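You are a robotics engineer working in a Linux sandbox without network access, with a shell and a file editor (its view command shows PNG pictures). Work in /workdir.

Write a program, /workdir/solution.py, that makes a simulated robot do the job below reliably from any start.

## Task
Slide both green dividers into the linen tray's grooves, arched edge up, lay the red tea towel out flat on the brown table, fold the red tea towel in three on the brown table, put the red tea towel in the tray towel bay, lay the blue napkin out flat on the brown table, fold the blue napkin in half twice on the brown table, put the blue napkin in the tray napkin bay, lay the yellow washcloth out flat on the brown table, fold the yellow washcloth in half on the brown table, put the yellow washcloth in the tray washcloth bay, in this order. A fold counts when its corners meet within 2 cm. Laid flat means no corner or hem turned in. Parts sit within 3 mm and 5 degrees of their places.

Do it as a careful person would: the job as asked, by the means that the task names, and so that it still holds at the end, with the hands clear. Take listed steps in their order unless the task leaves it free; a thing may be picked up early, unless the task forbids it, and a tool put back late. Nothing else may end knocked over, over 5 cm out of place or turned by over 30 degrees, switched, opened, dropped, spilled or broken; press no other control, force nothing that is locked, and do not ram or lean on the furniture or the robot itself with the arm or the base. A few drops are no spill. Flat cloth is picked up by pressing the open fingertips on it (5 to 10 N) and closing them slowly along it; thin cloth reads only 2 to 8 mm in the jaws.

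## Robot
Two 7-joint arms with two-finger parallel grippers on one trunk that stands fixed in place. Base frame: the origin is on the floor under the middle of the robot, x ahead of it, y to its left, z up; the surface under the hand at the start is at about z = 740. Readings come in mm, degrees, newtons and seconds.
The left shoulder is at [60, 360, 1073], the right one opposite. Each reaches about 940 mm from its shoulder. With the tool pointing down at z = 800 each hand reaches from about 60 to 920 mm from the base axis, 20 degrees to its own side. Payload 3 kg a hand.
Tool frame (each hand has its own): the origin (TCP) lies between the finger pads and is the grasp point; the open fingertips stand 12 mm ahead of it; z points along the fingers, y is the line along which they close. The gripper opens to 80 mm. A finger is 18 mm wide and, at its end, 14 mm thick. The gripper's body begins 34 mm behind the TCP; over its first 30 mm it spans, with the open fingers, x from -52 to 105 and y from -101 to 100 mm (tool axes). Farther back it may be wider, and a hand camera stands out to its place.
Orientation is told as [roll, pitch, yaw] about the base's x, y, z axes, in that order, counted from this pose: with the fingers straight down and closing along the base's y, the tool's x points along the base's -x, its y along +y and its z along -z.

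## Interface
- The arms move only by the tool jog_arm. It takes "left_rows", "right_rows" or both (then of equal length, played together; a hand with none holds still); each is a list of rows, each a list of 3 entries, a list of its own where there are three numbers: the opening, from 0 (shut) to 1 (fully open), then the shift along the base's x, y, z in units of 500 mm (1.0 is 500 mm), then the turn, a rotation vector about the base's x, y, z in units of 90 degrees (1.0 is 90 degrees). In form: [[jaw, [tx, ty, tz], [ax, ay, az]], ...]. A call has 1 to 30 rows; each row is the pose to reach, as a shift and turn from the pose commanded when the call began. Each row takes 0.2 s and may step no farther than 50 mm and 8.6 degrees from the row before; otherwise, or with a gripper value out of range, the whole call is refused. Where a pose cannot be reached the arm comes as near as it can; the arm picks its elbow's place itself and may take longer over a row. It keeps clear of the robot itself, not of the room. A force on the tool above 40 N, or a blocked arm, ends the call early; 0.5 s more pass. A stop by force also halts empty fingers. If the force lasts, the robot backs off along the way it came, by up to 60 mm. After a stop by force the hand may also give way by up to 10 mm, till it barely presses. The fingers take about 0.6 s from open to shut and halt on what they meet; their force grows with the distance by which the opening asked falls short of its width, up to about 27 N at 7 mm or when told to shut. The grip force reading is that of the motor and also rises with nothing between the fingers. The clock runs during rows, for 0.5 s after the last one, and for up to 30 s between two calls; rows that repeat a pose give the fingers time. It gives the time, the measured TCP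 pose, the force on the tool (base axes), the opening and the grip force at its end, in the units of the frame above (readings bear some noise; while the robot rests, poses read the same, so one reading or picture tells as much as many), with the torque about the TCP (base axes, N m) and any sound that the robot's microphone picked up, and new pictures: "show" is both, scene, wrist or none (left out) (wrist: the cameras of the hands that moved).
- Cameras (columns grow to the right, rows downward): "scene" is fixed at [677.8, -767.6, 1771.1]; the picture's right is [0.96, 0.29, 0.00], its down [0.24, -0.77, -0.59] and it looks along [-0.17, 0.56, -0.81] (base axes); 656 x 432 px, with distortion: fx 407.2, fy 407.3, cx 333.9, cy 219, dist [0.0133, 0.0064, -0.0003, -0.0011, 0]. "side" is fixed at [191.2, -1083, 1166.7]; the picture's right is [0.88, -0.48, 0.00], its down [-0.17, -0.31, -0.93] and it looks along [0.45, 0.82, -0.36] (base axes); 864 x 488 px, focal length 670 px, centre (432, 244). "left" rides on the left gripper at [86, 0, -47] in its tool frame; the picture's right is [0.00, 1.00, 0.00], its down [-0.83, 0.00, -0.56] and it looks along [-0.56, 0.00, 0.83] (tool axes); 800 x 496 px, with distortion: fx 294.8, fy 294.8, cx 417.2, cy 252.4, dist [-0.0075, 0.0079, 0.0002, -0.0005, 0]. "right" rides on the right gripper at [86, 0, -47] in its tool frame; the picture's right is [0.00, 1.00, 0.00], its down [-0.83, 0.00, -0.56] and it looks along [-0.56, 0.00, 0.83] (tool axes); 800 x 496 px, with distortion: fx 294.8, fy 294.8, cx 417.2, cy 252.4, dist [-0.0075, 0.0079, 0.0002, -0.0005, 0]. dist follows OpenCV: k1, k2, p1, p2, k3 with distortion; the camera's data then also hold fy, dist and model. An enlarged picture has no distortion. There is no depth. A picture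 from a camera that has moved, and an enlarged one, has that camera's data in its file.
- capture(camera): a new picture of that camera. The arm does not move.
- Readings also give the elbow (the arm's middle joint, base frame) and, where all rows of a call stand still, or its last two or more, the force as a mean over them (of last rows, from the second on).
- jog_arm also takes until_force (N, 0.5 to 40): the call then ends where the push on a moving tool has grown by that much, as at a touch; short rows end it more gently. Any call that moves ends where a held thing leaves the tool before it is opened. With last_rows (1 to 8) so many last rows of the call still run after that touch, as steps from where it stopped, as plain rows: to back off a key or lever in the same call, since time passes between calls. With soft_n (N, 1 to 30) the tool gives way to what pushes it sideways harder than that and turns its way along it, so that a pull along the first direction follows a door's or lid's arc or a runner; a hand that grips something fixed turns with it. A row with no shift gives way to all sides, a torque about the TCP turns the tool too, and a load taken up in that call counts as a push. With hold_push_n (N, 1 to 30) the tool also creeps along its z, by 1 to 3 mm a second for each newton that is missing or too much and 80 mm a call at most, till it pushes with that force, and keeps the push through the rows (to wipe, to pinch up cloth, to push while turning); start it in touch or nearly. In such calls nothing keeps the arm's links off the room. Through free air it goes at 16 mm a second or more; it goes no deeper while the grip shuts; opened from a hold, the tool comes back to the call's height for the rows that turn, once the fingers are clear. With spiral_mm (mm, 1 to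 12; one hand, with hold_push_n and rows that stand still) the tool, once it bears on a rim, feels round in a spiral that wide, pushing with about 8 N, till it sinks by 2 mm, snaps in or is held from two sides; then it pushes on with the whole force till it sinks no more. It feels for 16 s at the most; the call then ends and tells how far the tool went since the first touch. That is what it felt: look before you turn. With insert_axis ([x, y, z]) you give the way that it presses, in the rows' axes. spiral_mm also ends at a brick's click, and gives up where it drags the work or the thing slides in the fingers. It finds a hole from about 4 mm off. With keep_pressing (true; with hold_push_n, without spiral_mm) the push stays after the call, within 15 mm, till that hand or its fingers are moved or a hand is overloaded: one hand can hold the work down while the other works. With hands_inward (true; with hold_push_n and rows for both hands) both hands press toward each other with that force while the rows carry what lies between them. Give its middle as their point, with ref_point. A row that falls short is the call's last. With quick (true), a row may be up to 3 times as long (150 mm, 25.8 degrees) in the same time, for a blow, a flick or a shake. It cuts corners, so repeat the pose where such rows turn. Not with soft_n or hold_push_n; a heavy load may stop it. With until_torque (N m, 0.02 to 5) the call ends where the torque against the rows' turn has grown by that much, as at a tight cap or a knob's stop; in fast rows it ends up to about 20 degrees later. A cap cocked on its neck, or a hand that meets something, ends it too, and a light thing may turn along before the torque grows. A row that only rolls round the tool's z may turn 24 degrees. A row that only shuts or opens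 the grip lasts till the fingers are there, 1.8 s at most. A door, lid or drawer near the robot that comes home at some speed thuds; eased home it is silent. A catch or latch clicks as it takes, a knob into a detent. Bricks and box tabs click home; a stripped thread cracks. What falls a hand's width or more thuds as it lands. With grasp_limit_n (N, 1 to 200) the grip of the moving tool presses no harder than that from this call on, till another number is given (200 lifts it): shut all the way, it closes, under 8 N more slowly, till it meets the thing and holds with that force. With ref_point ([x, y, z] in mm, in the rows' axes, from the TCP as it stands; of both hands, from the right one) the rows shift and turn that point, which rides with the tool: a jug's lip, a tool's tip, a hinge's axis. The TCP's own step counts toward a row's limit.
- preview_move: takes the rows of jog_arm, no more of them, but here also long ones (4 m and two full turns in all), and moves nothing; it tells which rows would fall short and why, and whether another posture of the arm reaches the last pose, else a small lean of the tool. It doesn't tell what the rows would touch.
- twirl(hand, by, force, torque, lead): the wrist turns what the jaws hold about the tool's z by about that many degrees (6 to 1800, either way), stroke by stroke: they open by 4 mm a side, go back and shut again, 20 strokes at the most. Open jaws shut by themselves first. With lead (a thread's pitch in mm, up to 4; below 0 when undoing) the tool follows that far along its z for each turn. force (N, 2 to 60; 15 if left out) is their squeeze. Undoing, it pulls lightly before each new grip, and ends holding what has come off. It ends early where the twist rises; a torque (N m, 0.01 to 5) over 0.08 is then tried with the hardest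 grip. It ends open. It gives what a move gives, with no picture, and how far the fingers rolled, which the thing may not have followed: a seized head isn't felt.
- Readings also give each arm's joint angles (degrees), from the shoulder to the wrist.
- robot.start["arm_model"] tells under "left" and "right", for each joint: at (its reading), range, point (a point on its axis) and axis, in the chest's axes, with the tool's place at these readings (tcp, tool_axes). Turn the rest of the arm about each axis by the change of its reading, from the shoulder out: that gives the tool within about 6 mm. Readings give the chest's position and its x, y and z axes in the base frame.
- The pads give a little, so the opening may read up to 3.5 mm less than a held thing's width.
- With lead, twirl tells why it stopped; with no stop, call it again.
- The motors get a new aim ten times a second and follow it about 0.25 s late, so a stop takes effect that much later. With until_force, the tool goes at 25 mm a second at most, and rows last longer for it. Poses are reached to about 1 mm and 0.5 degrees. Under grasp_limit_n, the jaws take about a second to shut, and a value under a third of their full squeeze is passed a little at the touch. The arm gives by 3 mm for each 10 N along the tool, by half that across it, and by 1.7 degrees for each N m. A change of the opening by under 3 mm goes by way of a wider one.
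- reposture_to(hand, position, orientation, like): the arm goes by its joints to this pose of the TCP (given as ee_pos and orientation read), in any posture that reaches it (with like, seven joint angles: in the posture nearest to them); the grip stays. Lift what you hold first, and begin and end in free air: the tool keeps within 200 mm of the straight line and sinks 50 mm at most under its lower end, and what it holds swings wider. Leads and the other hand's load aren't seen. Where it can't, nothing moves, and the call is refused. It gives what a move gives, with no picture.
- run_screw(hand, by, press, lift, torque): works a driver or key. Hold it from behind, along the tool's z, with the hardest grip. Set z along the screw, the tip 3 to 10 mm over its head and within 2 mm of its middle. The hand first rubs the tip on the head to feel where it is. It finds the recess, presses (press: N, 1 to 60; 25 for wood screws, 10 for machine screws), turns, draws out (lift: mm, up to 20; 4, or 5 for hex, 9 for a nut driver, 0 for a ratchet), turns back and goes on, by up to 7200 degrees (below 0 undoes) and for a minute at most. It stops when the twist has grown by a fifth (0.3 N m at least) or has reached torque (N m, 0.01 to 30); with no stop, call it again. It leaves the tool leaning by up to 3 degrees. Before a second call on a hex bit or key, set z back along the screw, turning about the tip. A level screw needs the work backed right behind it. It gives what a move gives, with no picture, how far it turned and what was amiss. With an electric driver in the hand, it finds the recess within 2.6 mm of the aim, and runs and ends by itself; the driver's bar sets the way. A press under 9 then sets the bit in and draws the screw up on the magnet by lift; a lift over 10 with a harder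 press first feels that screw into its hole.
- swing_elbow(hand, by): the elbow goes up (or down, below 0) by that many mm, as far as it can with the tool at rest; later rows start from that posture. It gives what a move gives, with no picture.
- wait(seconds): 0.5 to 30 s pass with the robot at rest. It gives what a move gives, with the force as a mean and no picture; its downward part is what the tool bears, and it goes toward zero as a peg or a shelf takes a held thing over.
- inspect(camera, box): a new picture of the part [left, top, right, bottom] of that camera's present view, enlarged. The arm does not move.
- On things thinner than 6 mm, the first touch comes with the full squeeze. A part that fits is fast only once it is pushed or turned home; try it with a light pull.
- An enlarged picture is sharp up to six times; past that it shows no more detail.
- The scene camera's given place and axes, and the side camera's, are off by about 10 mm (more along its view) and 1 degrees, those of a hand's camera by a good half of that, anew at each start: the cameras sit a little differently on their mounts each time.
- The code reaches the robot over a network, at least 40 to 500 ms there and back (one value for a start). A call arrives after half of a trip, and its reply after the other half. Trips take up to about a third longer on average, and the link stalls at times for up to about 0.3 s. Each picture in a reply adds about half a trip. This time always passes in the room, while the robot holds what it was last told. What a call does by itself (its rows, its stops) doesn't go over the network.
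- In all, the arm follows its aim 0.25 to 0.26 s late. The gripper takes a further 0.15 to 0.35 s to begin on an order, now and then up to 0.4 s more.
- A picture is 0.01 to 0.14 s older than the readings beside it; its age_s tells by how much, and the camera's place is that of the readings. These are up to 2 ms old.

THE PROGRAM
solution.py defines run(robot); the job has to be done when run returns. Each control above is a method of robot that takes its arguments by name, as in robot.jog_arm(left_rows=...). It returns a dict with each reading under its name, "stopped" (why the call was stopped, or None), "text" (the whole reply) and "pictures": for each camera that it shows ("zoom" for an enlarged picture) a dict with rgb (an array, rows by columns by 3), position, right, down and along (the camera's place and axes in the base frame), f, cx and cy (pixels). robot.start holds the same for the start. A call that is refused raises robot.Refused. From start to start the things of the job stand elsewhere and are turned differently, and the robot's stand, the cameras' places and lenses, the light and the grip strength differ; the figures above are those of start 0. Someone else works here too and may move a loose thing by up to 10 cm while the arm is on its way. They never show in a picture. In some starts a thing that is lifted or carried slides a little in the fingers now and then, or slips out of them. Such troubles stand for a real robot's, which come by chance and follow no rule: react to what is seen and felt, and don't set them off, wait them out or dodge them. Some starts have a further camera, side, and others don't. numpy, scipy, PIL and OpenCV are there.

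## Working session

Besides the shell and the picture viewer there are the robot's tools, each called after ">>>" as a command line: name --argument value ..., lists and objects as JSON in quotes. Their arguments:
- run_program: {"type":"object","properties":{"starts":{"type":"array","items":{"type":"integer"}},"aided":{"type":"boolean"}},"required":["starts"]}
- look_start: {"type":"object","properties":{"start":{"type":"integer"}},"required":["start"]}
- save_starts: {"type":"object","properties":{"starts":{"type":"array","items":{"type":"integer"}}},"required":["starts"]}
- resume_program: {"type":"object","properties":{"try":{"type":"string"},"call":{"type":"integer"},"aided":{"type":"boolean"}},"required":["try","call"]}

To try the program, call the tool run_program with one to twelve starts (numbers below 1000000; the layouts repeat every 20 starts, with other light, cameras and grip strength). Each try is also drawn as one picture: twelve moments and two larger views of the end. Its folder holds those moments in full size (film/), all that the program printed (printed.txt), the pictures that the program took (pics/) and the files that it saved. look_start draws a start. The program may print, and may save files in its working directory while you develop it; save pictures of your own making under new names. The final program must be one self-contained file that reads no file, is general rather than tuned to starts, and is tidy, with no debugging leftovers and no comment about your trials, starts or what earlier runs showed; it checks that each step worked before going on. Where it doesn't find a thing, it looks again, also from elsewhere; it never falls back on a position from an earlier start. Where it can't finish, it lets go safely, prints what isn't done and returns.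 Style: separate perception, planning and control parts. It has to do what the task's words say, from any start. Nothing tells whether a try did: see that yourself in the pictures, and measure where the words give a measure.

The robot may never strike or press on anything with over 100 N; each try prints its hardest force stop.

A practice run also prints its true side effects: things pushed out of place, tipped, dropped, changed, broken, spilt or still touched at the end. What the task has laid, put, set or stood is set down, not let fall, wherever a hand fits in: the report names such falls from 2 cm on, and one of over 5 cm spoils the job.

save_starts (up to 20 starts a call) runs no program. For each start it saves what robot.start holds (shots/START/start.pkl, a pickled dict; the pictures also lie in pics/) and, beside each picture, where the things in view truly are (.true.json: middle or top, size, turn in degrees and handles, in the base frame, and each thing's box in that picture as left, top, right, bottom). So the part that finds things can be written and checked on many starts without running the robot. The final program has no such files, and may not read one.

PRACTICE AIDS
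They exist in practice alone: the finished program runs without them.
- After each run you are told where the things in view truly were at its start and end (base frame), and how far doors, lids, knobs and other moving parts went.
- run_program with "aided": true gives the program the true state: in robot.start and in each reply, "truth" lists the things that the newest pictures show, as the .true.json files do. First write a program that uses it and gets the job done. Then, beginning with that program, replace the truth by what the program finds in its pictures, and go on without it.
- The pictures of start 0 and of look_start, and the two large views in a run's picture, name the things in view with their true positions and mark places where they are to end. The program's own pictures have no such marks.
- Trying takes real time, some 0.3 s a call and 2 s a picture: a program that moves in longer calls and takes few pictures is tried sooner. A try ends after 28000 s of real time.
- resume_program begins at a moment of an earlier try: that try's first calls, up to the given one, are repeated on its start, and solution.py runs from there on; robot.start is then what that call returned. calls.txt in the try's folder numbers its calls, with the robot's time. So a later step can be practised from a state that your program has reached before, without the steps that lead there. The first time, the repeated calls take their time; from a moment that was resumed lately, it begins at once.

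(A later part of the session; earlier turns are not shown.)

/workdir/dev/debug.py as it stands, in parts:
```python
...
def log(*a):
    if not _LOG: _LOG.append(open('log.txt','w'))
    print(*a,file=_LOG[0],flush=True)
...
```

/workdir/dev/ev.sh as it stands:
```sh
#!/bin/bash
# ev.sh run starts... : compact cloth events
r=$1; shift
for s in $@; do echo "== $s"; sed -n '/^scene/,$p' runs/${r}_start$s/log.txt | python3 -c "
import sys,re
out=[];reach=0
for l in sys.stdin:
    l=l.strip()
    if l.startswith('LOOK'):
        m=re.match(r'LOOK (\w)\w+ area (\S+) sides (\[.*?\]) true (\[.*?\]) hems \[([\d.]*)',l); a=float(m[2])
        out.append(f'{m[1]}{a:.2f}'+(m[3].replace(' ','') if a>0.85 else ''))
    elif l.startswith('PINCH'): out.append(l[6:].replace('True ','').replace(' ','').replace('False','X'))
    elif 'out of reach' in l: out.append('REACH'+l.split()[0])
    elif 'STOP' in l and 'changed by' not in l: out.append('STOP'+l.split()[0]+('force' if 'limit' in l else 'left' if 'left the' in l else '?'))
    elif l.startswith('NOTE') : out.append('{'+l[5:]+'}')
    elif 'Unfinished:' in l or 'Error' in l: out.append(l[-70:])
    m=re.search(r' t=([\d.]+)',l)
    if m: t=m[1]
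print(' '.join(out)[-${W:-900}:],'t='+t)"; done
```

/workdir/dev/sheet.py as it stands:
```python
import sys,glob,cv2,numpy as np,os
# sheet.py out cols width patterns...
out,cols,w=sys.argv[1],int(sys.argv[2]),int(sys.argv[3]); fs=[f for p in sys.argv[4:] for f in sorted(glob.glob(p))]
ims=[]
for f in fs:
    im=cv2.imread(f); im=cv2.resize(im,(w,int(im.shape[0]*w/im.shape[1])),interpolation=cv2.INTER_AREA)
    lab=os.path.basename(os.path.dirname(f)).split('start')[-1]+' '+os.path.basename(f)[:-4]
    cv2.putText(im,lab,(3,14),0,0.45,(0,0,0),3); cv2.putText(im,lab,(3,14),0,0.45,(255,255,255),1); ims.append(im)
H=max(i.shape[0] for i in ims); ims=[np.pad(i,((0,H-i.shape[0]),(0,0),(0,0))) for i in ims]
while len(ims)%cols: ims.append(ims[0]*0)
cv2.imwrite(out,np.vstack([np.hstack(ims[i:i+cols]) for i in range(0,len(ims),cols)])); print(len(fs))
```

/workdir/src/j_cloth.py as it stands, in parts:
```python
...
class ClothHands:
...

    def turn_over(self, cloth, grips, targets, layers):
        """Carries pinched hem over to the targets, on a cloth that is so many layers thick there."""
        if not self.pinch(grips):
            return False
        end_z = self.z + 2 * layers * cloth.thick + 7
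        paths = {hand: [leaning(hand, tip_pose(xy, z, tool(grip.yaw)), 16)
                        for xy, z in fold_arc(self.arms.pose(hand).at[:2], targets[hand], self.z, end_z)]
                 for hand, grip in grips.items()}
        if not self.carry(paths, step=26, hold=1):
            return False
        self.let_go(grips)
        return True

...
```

```bash
cd /workdir && sed -i "s/m\[3\].replace(' ','') if a>0.85 else ''/''/" dev/ev.sh && W=2500 dev/ev.sh 010 0 1 2 3 4 5 | sed 's/turn_over/F/g; s/spread/S/g; s/trail/T/g; s/shift/sh/g; s/STOP\[[0-9]*\]left/!/g'
```

```text
== 0
b0.39 sh[6.5] r0.18 T[6.4] y0.42 sh[11.1] r0.38 S[11.0,2.2] r0.42 S[2.6,2.1] r0.35 S[1.8,2.1] r0.88 ! S[2.7,2.7] r0.89 ! S[1.8,1.9] r0.90 S[7.4,2.4] ! r0.83 T[2.0] r0.38 S[1.9,2.7] r0.49 T[1.8] REACH[168] r0.14 TX[0.0] r0.14 T[3.3] r0.20 T[2.5] r0.42 SX[2.9,0.1] r0.43 STOP[208]? STOP[209]? STOP[210]? S[18.4,18.2] r0.45 S[2.1,2.3] r0.87 S[2.6,2.6] Unfinished: enough r0.87 sh[2.2] b0.24 T[4.8] b0.44 T[1.6] b0.55 ! S[1.8,2.9] b0.40 ! T[2.0] b0.52 ! S[1.4,1.8] b0.61 S[1.7,1.9] b1.01 S[2.1,1.6] REACH[308] b0.65 ! S[1.6,1.8] REACH[320] b0.71 S[2.0,2.1] b0.68 STOP[336]? STOP[337]? STOP[339]? STOP[341]? TX[1.8,2.2] b0.68 ! S[1.8,2.0] b0.67 S[1.8,5.0] ! b0.68 S[2.2,10.3] b0.66 T[1.7] STOP[377]? b0.31 T[1.8] b0.54 S[2.2,2.2] Unfinished: enough b0.60 sh[1.7] y0.27 T[5.8] y0.52 S[5.8,4.4] y0.49 ! S[2.4,3.0] y0.80 REACH[441] ! S[5.2,2.7] REACH[447] REACH[450] REACH[451] y0.59 REACH[455] REACH[457] S[3.0,3.1] REACH[462] REACH[465] REACH[466] REACH[467] y0.55 S[2.9,4.8] y1.06 ! FX[0.2,3.1] y0.97 {262 256 257 248} ! ! F[4.8,2.8] y0.54 {260 134 263 137} ! lay_in[3.7] t=1579.5
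== 1
r0.18 sh[3.0] b0.38 T[2.1] y0.41 sh[11.4] b0.49 S[2.0,2.0] b0.41 T[1.9] b0.44 ! S[2.1,1.8] b0.58 S[1.9,1.5] b0.97 S[1.8,2.0] REACH[121] REACH[125] REACH[126] REACH[129] REACH[130] REACH[133] REACH[134] REACH[137] REACH[138] REACH[141] REACH[142] REACH[145] REACH[146] REACH[149] REACH[150] Unfinished: the blue napkin was not found REACH[153] REACH[154] REACH[157] REACH[158] REACH[161] REACH[162] REACH[165] REACH[166] REACH[169] REACH[170] REACH[173] REACH[174] REACH[177] REACH[178] <run_path>.Unfinished: the blue napkin was not found <run_path>.Unfinished: the blue napkin was not found t=378.0
== 2
r0.18 sh[2.2] b0.38 sh[3.5] y0.40 T[2.5] y0.77 S[5.2,2.4] y1.02 ! F[2.3,3.3] y0.52 {273 128 267 122} ! lay_in[2.4] r0.23 ! T[2.4] r0.32 ! S[2.5,1.9] STOP[137]? STOP[140]? r0.27 T[1.6] r0.52 ! ! S[2.0,2.8] r0.58 S[1.7,1.9] r0.87 REACH[174] S[2.0,2.2] REACH[179] r0.48 S[2.8,2.2] r0.58 S[1.9,2.2] REACH[198] REACH[202] r0.34 T[2.5] r0.39 S[1.9,1.7] r0.50 S[3.0,2.4] r0.52 ! T[2.6] r0.52 S[2.9,2.2] REACH[250] REACH[251] r0.35 T[1.9] r0.56 SX[0.5,1.5] r0.55 SX[0.0,2.1] Unfinished: enough r0.55 sh[2.0] b0.27 T[1.7] b0.44 S[3.3,1.9] b0.67 S[1.6,1.8] b0.97 F[1.6,2.2] b0.50 {288 138 289 143} F[2.0] b0.23 {132 134 130 152} lay_inX[0.1] b0.23 lay_inX[0.2] b0.23 t=1029.3
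== 3
b0.38 sh[4.1] r0.18 T[3.3] y0.41 sh[11.5] r0.37 S[2.7,1.7] r0.46 S[2.7,2.1] r0.89 S[1.8,2.9] r0.90 S[2.4,2.8] r0.89 S[1.9,2.2] STOP[125]? r0.57 T[1.9] r0.27 S[2.8,8.4] r0.62 T[1.7] r0.51 S[1.9,2.4] r0.55 S[1.0,1.8] r0.89 S[2.0,2.5] REACH[183] REACH[187] REACH[188] r0.54 SX[1.8,0.0] r0.55 S[2.4,3.0] r0.86 F[2.7,1.7] r0.59 {240 265 260 272} F[2.5,2.5] r0.24 {263 99 257 103} lay_in[3.5] b0.24 T[2.1] b0.43 S[1.7,3.4] b0.58 S[1.7,1.8] b0.97 FX[1.7,0.0] b0.97 {291 280 284 275} FX[1.8,0.2] b0.96 {291 278 280 270} REACH[288] REACH[290] F[1.9,1.8] REACH[297] REACH[298] b0.48 {130 284 142 295} lay_in[1.8] y0.34 STOP[322]? TX[1.8] y0.34 STOP[328]? TX[1.8] y0.35 T[3.8] y0.51 S[2.4,3.5] y0.54 S[3.3,4.6] y1.03 F[2.6,2.7] y0.53 {268 130 266 128} ! lay_in[2.6] REACH[378] y0.14 STOP[393]force lay_inX[2.6] y0.16 t=1245.8
== 4
r0.18 sh[6.6] b0.39 T[1.3] y0.41 sh[11.5] b0.42 S[1.9,2.2] b0.66 S[2.2,1.5] b0.99 F[2.0,2.0] b0.48 {290 143 304 127} F[2.3] b0.31 {195 143 144 148} lay_in[6.3] y0.29 TX[0.0] y0.30 T[2.8] ! y0.34 T[4.7] y0.39 T[4.5] y0.59 ! ! S[3.4,2.4] y0.63 S[5.2,3.0] y1.03 F[4.2,4.0] y0.53 {272 129 262 127} lay_in[7.0] r0.17 STOP[227]force T[1.9] r0.46 SX[2.5,0.1] r0.47 S[2.1,2.6] r0.79 SX[0.0,2.0] r0.76 S[3.2,3.0] r0.83 S[3.3,6.3] REACH[275] REACH[276] REACH[278] REACH[279] r0.84 S[1.9,2.2] r0.83 S[9.1,2.8] r0.79 ! S[2.0,1.7] REACH[307] REACH[311] REACH[312] r0.59 T[2.0] r0.34 S[6.5,2.2] r0.54 S[2.1,1.9] r0.87 S[2.5,2.4] REACH[351] r0.57 S[2.0,2.0] r0.49 T[1.9] r0.29 T[2.7] Unfinished: enough t=1226.0
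== 5
r0.18 sh[3.4] b0.38 sh[3.2] y0.41 T[1.6] y0.42 T[1.2] y0.44 TX[0.1] y0.47 T[4.4] y0.60 S[4.9,3.0] y1.03 F[4.5,4.5] y0.52 {246 138 255 144} lay_in[4.3] REACH[134] y0.11 STOP[144]force lay_inX[0.0] y0.12 REACH[150] REACH[151] r0.20 T[3.2] r0.32 STOP[166]? STOP[167]? STOP[169]? STOP[171]? SX[3.0] r0.32 SX[8.4,0.1] r0.32 STOP[181]? S[7.4,1.9] r0.54 T[2.0] r0.32 S[3.2,4.7] r0.66 S[1.8,4.4] ! r0.67 S[2.7,2.7] r0.76 S[3.5,10.3] r0.88 S[2.3,2.2] REACH[244] REACH[248] REACH[249] r0.59 STOP[254]? STOP[255]? STOP[257]? STOP[259]? SX[2.3,2.2] r0.59 STOP[262]? STOP[263]? STOP[265]? SX[2.3,2.2] r0.59 T[1.8] r0.38 S[2.1,2.2] ! r0.37 S[2.0,3.4] r0.53 S[3.6,2.0] Unfinished: enough r0.87 sh[1.9] b0.22 T[3.2] b0.53 S[2.7,2.5] b0.61 S[1.8,1.9] b0.98 F[2.0,1.9] b0.46 {283 143 289 127} F[2.0] b0.33 {208 142 155 156} lay_in[2.0] t=1116.1
```

View /workdir/runs/010_start6/film.png

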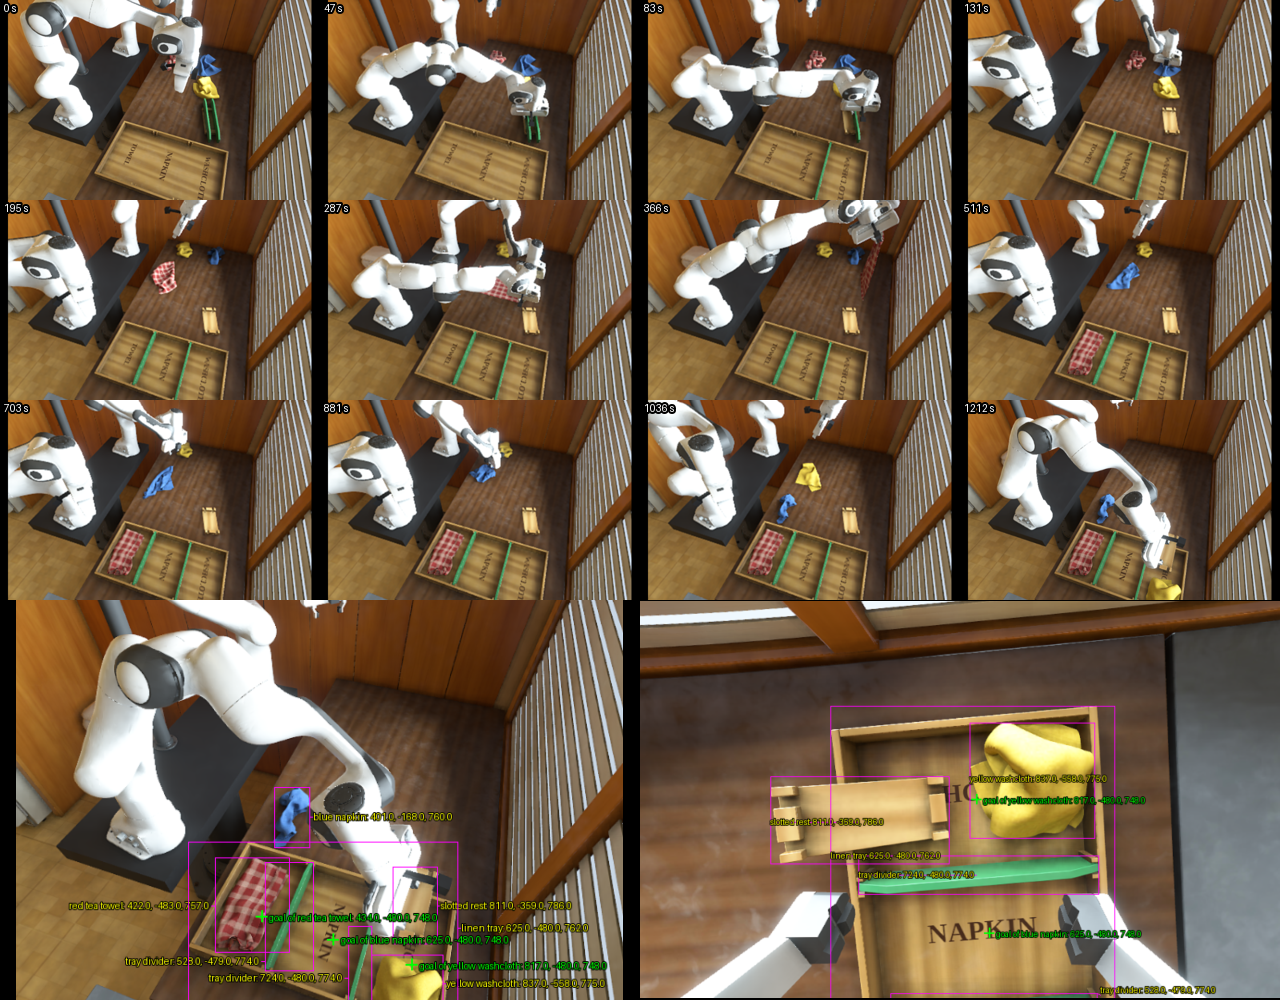

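```bash
cd /workdir && cat > dev/e.sh <<'EOF'
#!/bin/bash
W=${W:-2500} /workdir/dev/ev.sh $@ | sed -E 's/turn_over/F/g; s/spread/S/g; s/trail/T/g; s/shift/sh/g; s/STOP\[[0-9]*\]left/!/g; s/(REACH\[[0-9]+\]) (REACH\[[0-9]+\] )+/\1+ /g; s/(STOP\[[0-9]+\]\?) (STOP\[[0-9]+\]\? )+/\1+ /g'
EOF
chmod +x dev/e.sh; dev/e.sh 010 6 7 8 9 10 11; tail -22 runs/010_start6/log.txt | cut -c1-230; ls runs/010_start6/s*.jpg | tr '\n' ' ' | sed 's/runs.010_start6.//g'
```

```text
== 6
b0.39 sh[3.0] r0.18 T[2.1] y0.42 ! sh[12.6] r0.36 S[2.7,2.6] r0.50 S[2.6,2.2] r0.91 S[2.5,2.5] r0.90 S[2.4,7.7] r0.90 S[2.8,3.1] r0.87 F[2.3,2.1] r0.55 {244 256 265 243} F[4.9,2.6] r0.28 {267 126 268 120} ! lay_in[3.2] b0.21 T[2.7] b0.38 T[2.4] b0.41 T[1.7] b0.44 S[1.9,1.9] b0.46 T[2.4] b0.33 S[1.9,2.3] b0.41 T[1.7] b0.38 T[1.7] b0.39 S[1.0,1.3] b0.43 T[2.1] b0.36 S[1.9,2.1] b0.42 T[1.9] REACH[275] b0.20 T[2.3] b0.29 T[10.4] b0.48 S[1.8,1.7] b0.36 ! S[1.7,1.9] STOP[313]? Unfinished: enough b0.40 sh[2.8] y0.31 T[4.9] y0.51 S[6.2,4.7] y0.58 S[3.0,4.6] y1.03 F[4.1,4.5] y0.54 {261 134 256 133} lay_in[4.0] REACH[372] y0.17 lay_in[19.5] REACH[392] t=1211.9
== 7
r0.18 sh[3.2] b0.38 T[2.1] y0.41 ! sh[13.9] b0.53 ! S[2.1,2.3] b0.58 S[4.2,2.3] b0.85 S[1.8,1.7] b0.98 F[2.0,1.8] b0.51 {283 140 297 141} ! F[2.7] b0.26 {129 145 149 154} ! lay_in[2.6] y0.29 T[7.6] y0.47 SX[4.4,0.0] y0.49 SX[3.9,0.1] y0.49 S[5.4,3.2] y0.54 S[2.6,4.1] y1.02 F[4.2,4.3] y0.53 {258 134 249 133} lay_in[8.2] REACH[209] y0.16 lay_in[19.7] REACH[229] r0.20 T[1.9] r0.34 S[2.1,2.7] r0.54 S[2.7,2.5] r0.88 S[1.3,2.2] REACH[265]+ r0.51 ! S[2.9,3.2] REACH[284]+ r0.51 S[4.2,3.3] r0.56 T[2.2] STOP[304]?+ r0.46 T[1.9] r0.43 S[2.1,2.1] r0.49 T[2.5] r0.47 S[2.4,2.5] r0.49 ! S[3.1,4.0] r0.52 ! S[3.0,3.0] r0.54 S[3.5,2.6] r0.53 T[2.4] r0.42 T[2.2] Unfinished: enough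 t=1264.0
== 8
r0.18 sh[3.2] b0.38 sh[2.3] y0.41 T[4.9] y0.44 S[4.8,3.3] y0.56 S[4.1,3.7] y1.04 F[4.2,4.1] y0.54 {272 128 275 130} STOP[109]?+ lay_in[8.1] REACH[120] Unfinished: the yellow washcloth was not found <run_path>.Unfinished: the yellow washcloth was not found <run_path>.Unfinished: the yellow washcloth was not found t=376.5
== 9
b0.38 sh[7.7] r0.18 T[0.8] y0.41 sh[11.3] r0.10 T[2.0] r0.22 T[2.6] r0.29 S[1.8,7.1] r0.48 SX[1.5,0.0] r0.47 S[1.7,2.3] r0.78 SX[3.3,0.0] r0.75 T[3.2] r0.39 S[3.6,2.3] r0.47 T[1.6] r0.47 S[3.0,2.5] r0.49 S[3.9,2.8] r0.49 S[4.9,2.8] r0.49 S[3.0,2.3] r0.51 S[5.0,2.5] r0.49 T[1.7] r0.37 T[1.6] Unfinished: enough r0.39 sh[2.1] b0.24 T[1.6] b0.41 T[2.4] b0.47 T[1.8] b0.46 S[2.0,1.0] b0.47 T[2.0] b0.41 T[2.2] b0.44 S[1.6,2.8] b0.33 T[1.9] b0.46 S[1.8,1.6] b0.47 T[1.4] b0.33 S[1.5,3.0] b0.43 T[1.6] b0.50 S[1.8,2.1] REACH[386] b0.57 S[2.0,7.7] b0.48 S[4.2,2.3] b0.87 S[1.5,2.7] REACH[415] Unfinished: enough REACH[419] b0.56 sh[1.6] y0.34 STOP[431]?+ TX[1.6] y0.34 T[5.2] y0.56 S[3.3,5.7] y0.56 S[3.7,4.9] y1.03 F[6.5,2.4] y0.53 {257 137 256 136} lay_in[4.9] REACH[484] y0.18 lay_in[19.5] REACH[508] t=1440.2
== 10
r0.18 sh[3.2] b0.39 T[1.8] y0.41 sh[13.7] b0.52 S[1.5,2.1] b0.96 F[3.7,2.6] b0.50 {279 142 300 138} F[2.8] b0.33 {202 140 147 169} lay_in[1.9] y0.28 T[4.8] y0.46 SX[0.0,3.4] y0.47 S[8.4,4.1] y0.54 S[2.9,4.0] y1.03 FX[0.0,5.0] y1.00 {258 260 256 260} F[3.9,4.0] y0.52 {260 132 255 133} lay_in[4.4] REACH[182] y0.15 lay_inX[0.1] y0.19 REACH[197]+ r0.20 T[1.6] r0.40 S[3.4,2.0] r0.41 S[3.3,3.2] ! r0.44 S[4.4,3.3] r0.67 S[3.1,2.8] REACH[245]+ r0.47 T[3.8] r0.42 S[2.0,3.0] r0.67 T[7.8] r0.65 S[2.4,2.2] r0.89 F[2.9,2.7] r0.57 {255 268 263 252} F[2.6,2.4] r0.25 {266 117 257 101} lay_in[4.4] t=846.1
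== 11
r0.18 sh[2.3] b0.38 sh[6.8] y0.41 TX[0.0] y0.43 TX[0.3] y0.45 T[4.3] y0.54 S[3.8,4.9] y0.97 S[3.1,2.3] REACH[124]+ Unfinished: the yellow washcloth was not found REACH[156]+ <run_path>.Unfinished: the yellow washcloth was not found <run_path>.Unfinished: the yellow washcloth was not found t=330.9
[375] let_go<carry t=1173.0  r:[816.9,-572.2,940.6][-1.4,-4.1,0.3] F[ 0.9 -0.1 -0.8] w36.1
[376] travel<work t=1175.2  r:[689.8,-478.3,1176.4][0.1,12.1,0.1] F[-0.2  0.5  1.1] w80.1
[377] inspect view_of<look
   LOOK yellow area 0.168 sides [155, 76, 153, 76] true [0.0, 0.0, 0.36, 0.02] hems [] at [ 799.4 -140.1]
[378] travel<work t=1179.1  r:[823.9,-200.1,883.3][-0.1,0.2,19.8] F[ 0.3  0.1 -0.2] w48.1
[379] pinch<lay_in t=1181.7  r:[823.1,-197.4,766.2][-0.1,-0.1,20.4] F[0.2 0.1 0.2] w48.1
[380] pinch<lay_in t=1189.1 hold inse  r:[816.9,-177.4,757.2][0.1,-0.2,20.3] F[-0.1 -3.7  6.3] w19.5
   PINCH lay_in True [19.5]
[381] carry<lay_in t=1191.9  r:[781.2,-84.6,964.7][-0.1,0.2,20.4] F[-0.7  0.6 -1.5] w19.5
[382] inspect far_snap<<lambda>
[383] inspect far_snap<<lambda>
[384] carry<lay_in t=1197.8  r:[816.8,-560.2,896.2][-0.1,-0.1,0.2] F[ 0.8  0.2 -0.6] w19.5
[385] inspect far_snap<<lambda>
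[386] inspect far_snap<<lambda>
[387] carry<lay_in t=1201.3  r:[817.4,-438.7,781.9][1.7,-0.3,0.0] F[ 0.9 -5.3  9.6] w20.6
[388] inspect far_snap<<lambda>
[389] inspect far_snap<<lambda>
[390] let_go<lay_in t=1204.2  r:[817.8,-438.1,783.5][2.5,-0.3,0.1] F[-0.3 -0.2 -0.4] w25.5
[391] let_go<lay_in t=1205.7  r:[816.1,-437.2,885.4][0.3,0.0,0.1] F[ 0.2  0.1 -1. ] w25.5
[392] travel<EXP t=1211.9  r:[781.4,-475.1,988.1][-0.7,30.9,174.2] F[0.4 0.  0.1] w80.1 right hand out of reach, approached as far as the arm canrow 23 (row 23: joint 1, 7 at its end (1 is at the shoulder); short by 4.0 mm and 6.0
[393] inspect EXP<run
   TRUTH bay yellow {'centre': [837.0, -558.0, 775.0], 'corners': [[773.0, -509.0, 778.0], [768.0, -614.0, 753.0], [893.0, -616.0, 763.0], [900.0, -517.0, 778.0]], 'top_z': 817.0}
s154_hang_scene.jpg s155_hang_side.jpg s158_in_scene.jpg s159_in_side.jpg s161_laid_scene.jpg s162_laid_side.jpg s369_hang_scene.jpg s370_hang_side.jpg s382_hang_scene.jpg s383_hang_side.jpg s385_in_scene.jpg s386_in_side.jpg s388_laid_scene.jpg s389_laid_side.jpg 
```

```bash
cd /workdir && python3 dev/sheet.py v/a.png 6 260 runs/010_start*/b*.jpg
```

```text
18
```

View /workdir/v/a.png

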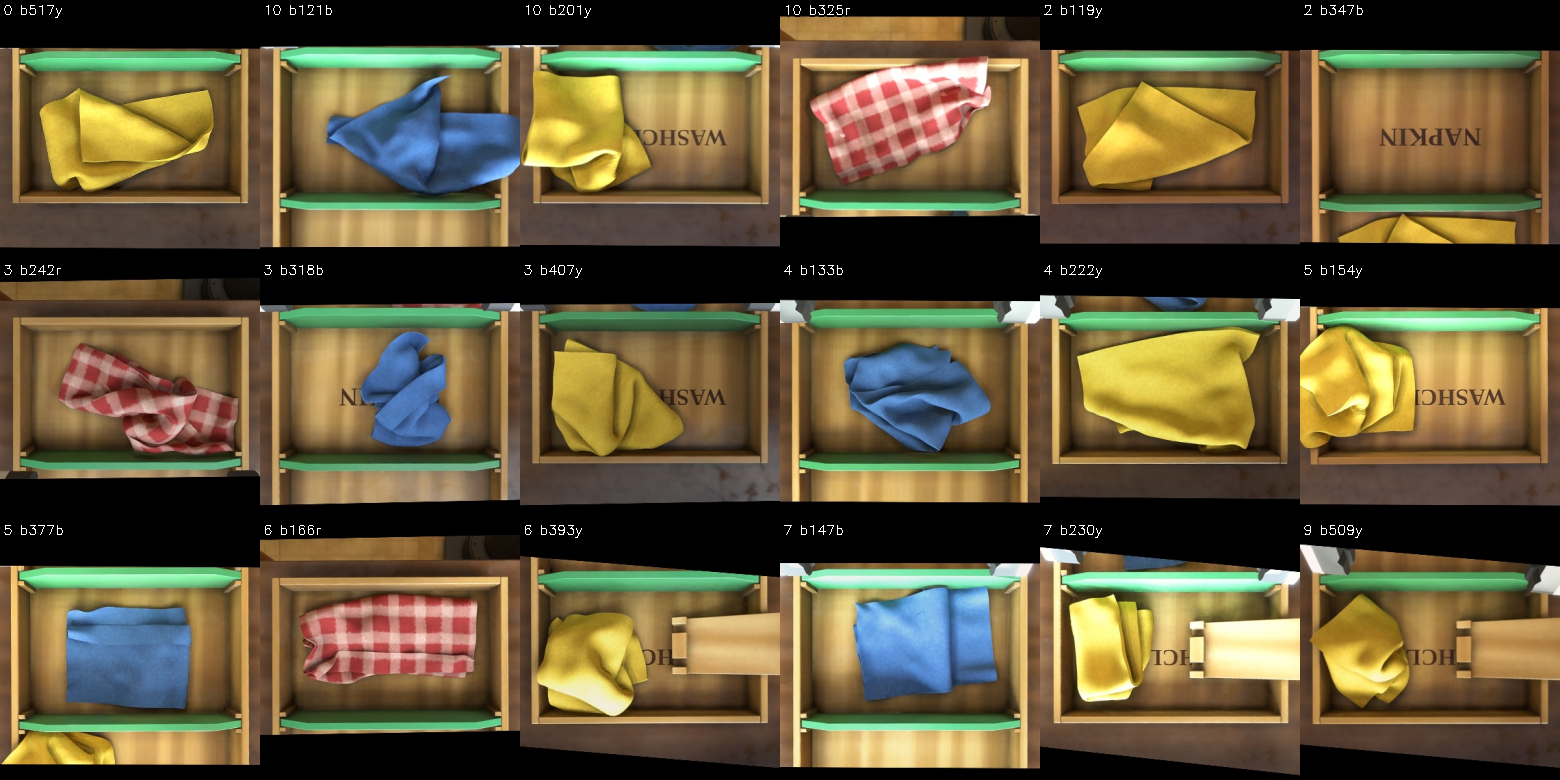

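```bash
cd /workdir && python3 dev/sheet.py v/a.png 6 265 runs/010_start6/s1*side.jpg runs/010_start6/s1*scene.jpg $(ls runs/010_start7/s*.jpg | head -8) $(ls runs/010_start4/s*.jpg | tail -6) $(ls runs/010_start2/s*.jpg | head -4); python3 - <<'EOF'
import re,glob
fs=[]
for s in range(12):
    L=open(f'/workdir/runs/010_start{s}/log.txt').read().split('\n')
    n=None
    for l in L:
        m=re.match(r'\[(\d+)\] inspect view_of',l)
        if m: n=int(m[1])
        if l.strip().startswith('TRUTH f'): fs+=glob.glob(f'/workdir/runs/010_start{s}/o{n:03d}*.jpg')
open('/tmp/fs','w').write('\n'.join(fs)); print(len(fs))
EOF
python3 dev/sheet.py v/b.png 5 320 $(grep 'r.jpg' /tmp/fs) $(grep 'b.jpg' /tmp/fs | head -16)
```

```text
24
50
25
```

View /workdir/v/a.png

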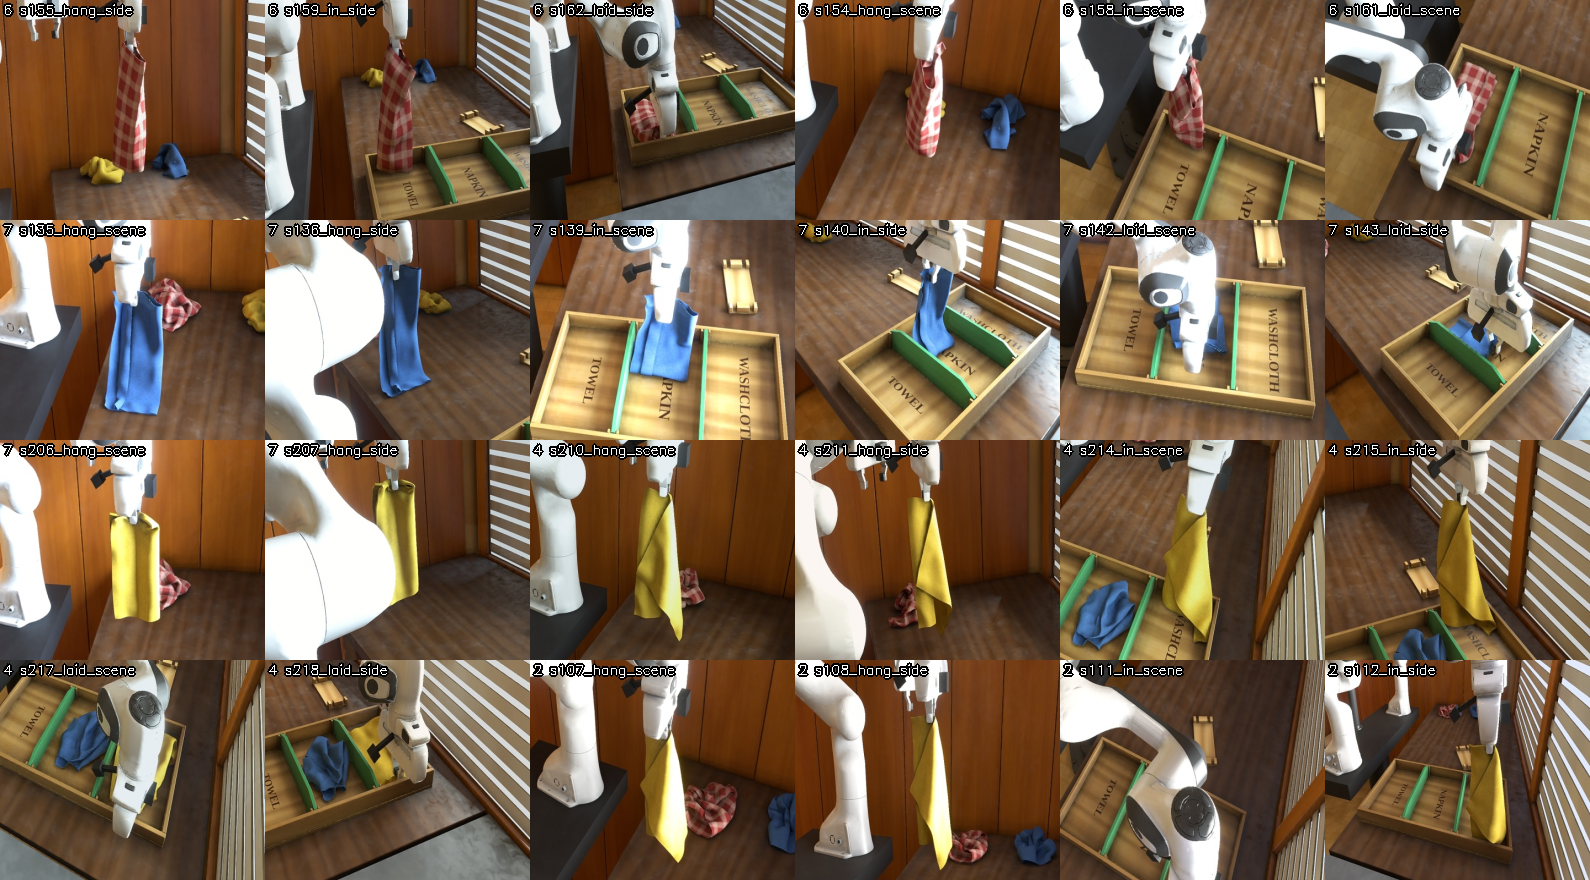

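View /workdir/v/b.png

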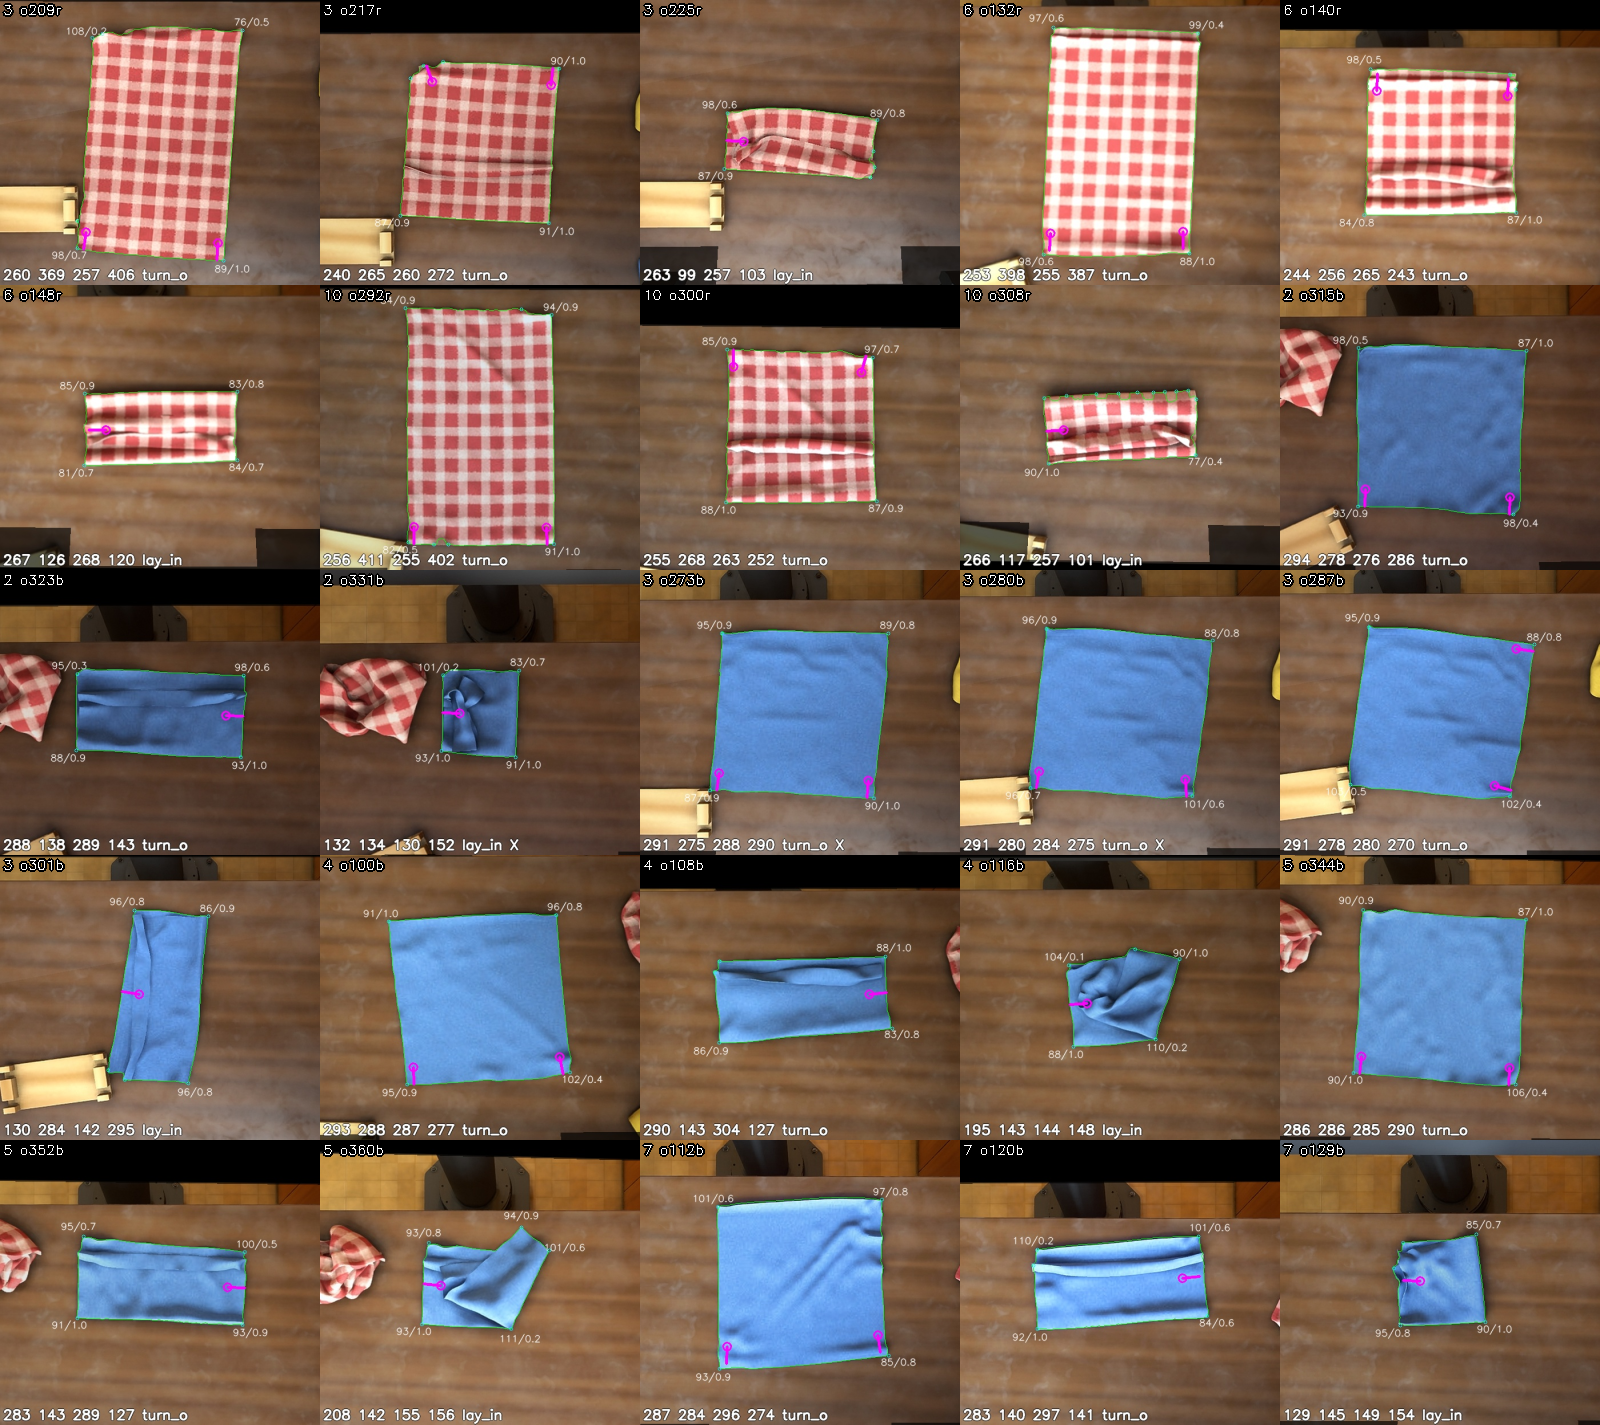

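```bash
cd /workdir && python3 dev/sheet.py v/a.png 8 225 $(ls runs/010_start9/o*r.jpg | sed -n '4,15p') $(ls runs/010_start7/o*r.jpg | sed -n '2,17p') $(ls runs/010_start2/o*r.jpg | sed -n '3,14p') $(ls runs/010_start0/o*r.jpg | sed -n '2,9p'); python3 dev/sheet.py v/b.png 8 225 $(ls runs/010_start6/o*b.jpg | sed -n '3,18p') $(ls runs/010_start0/o*b.jpg | sed -n '3,18p') $(ls runs/010_start9/o*b.jpg | sed -n '3,18p')
```

```text
48
48
```

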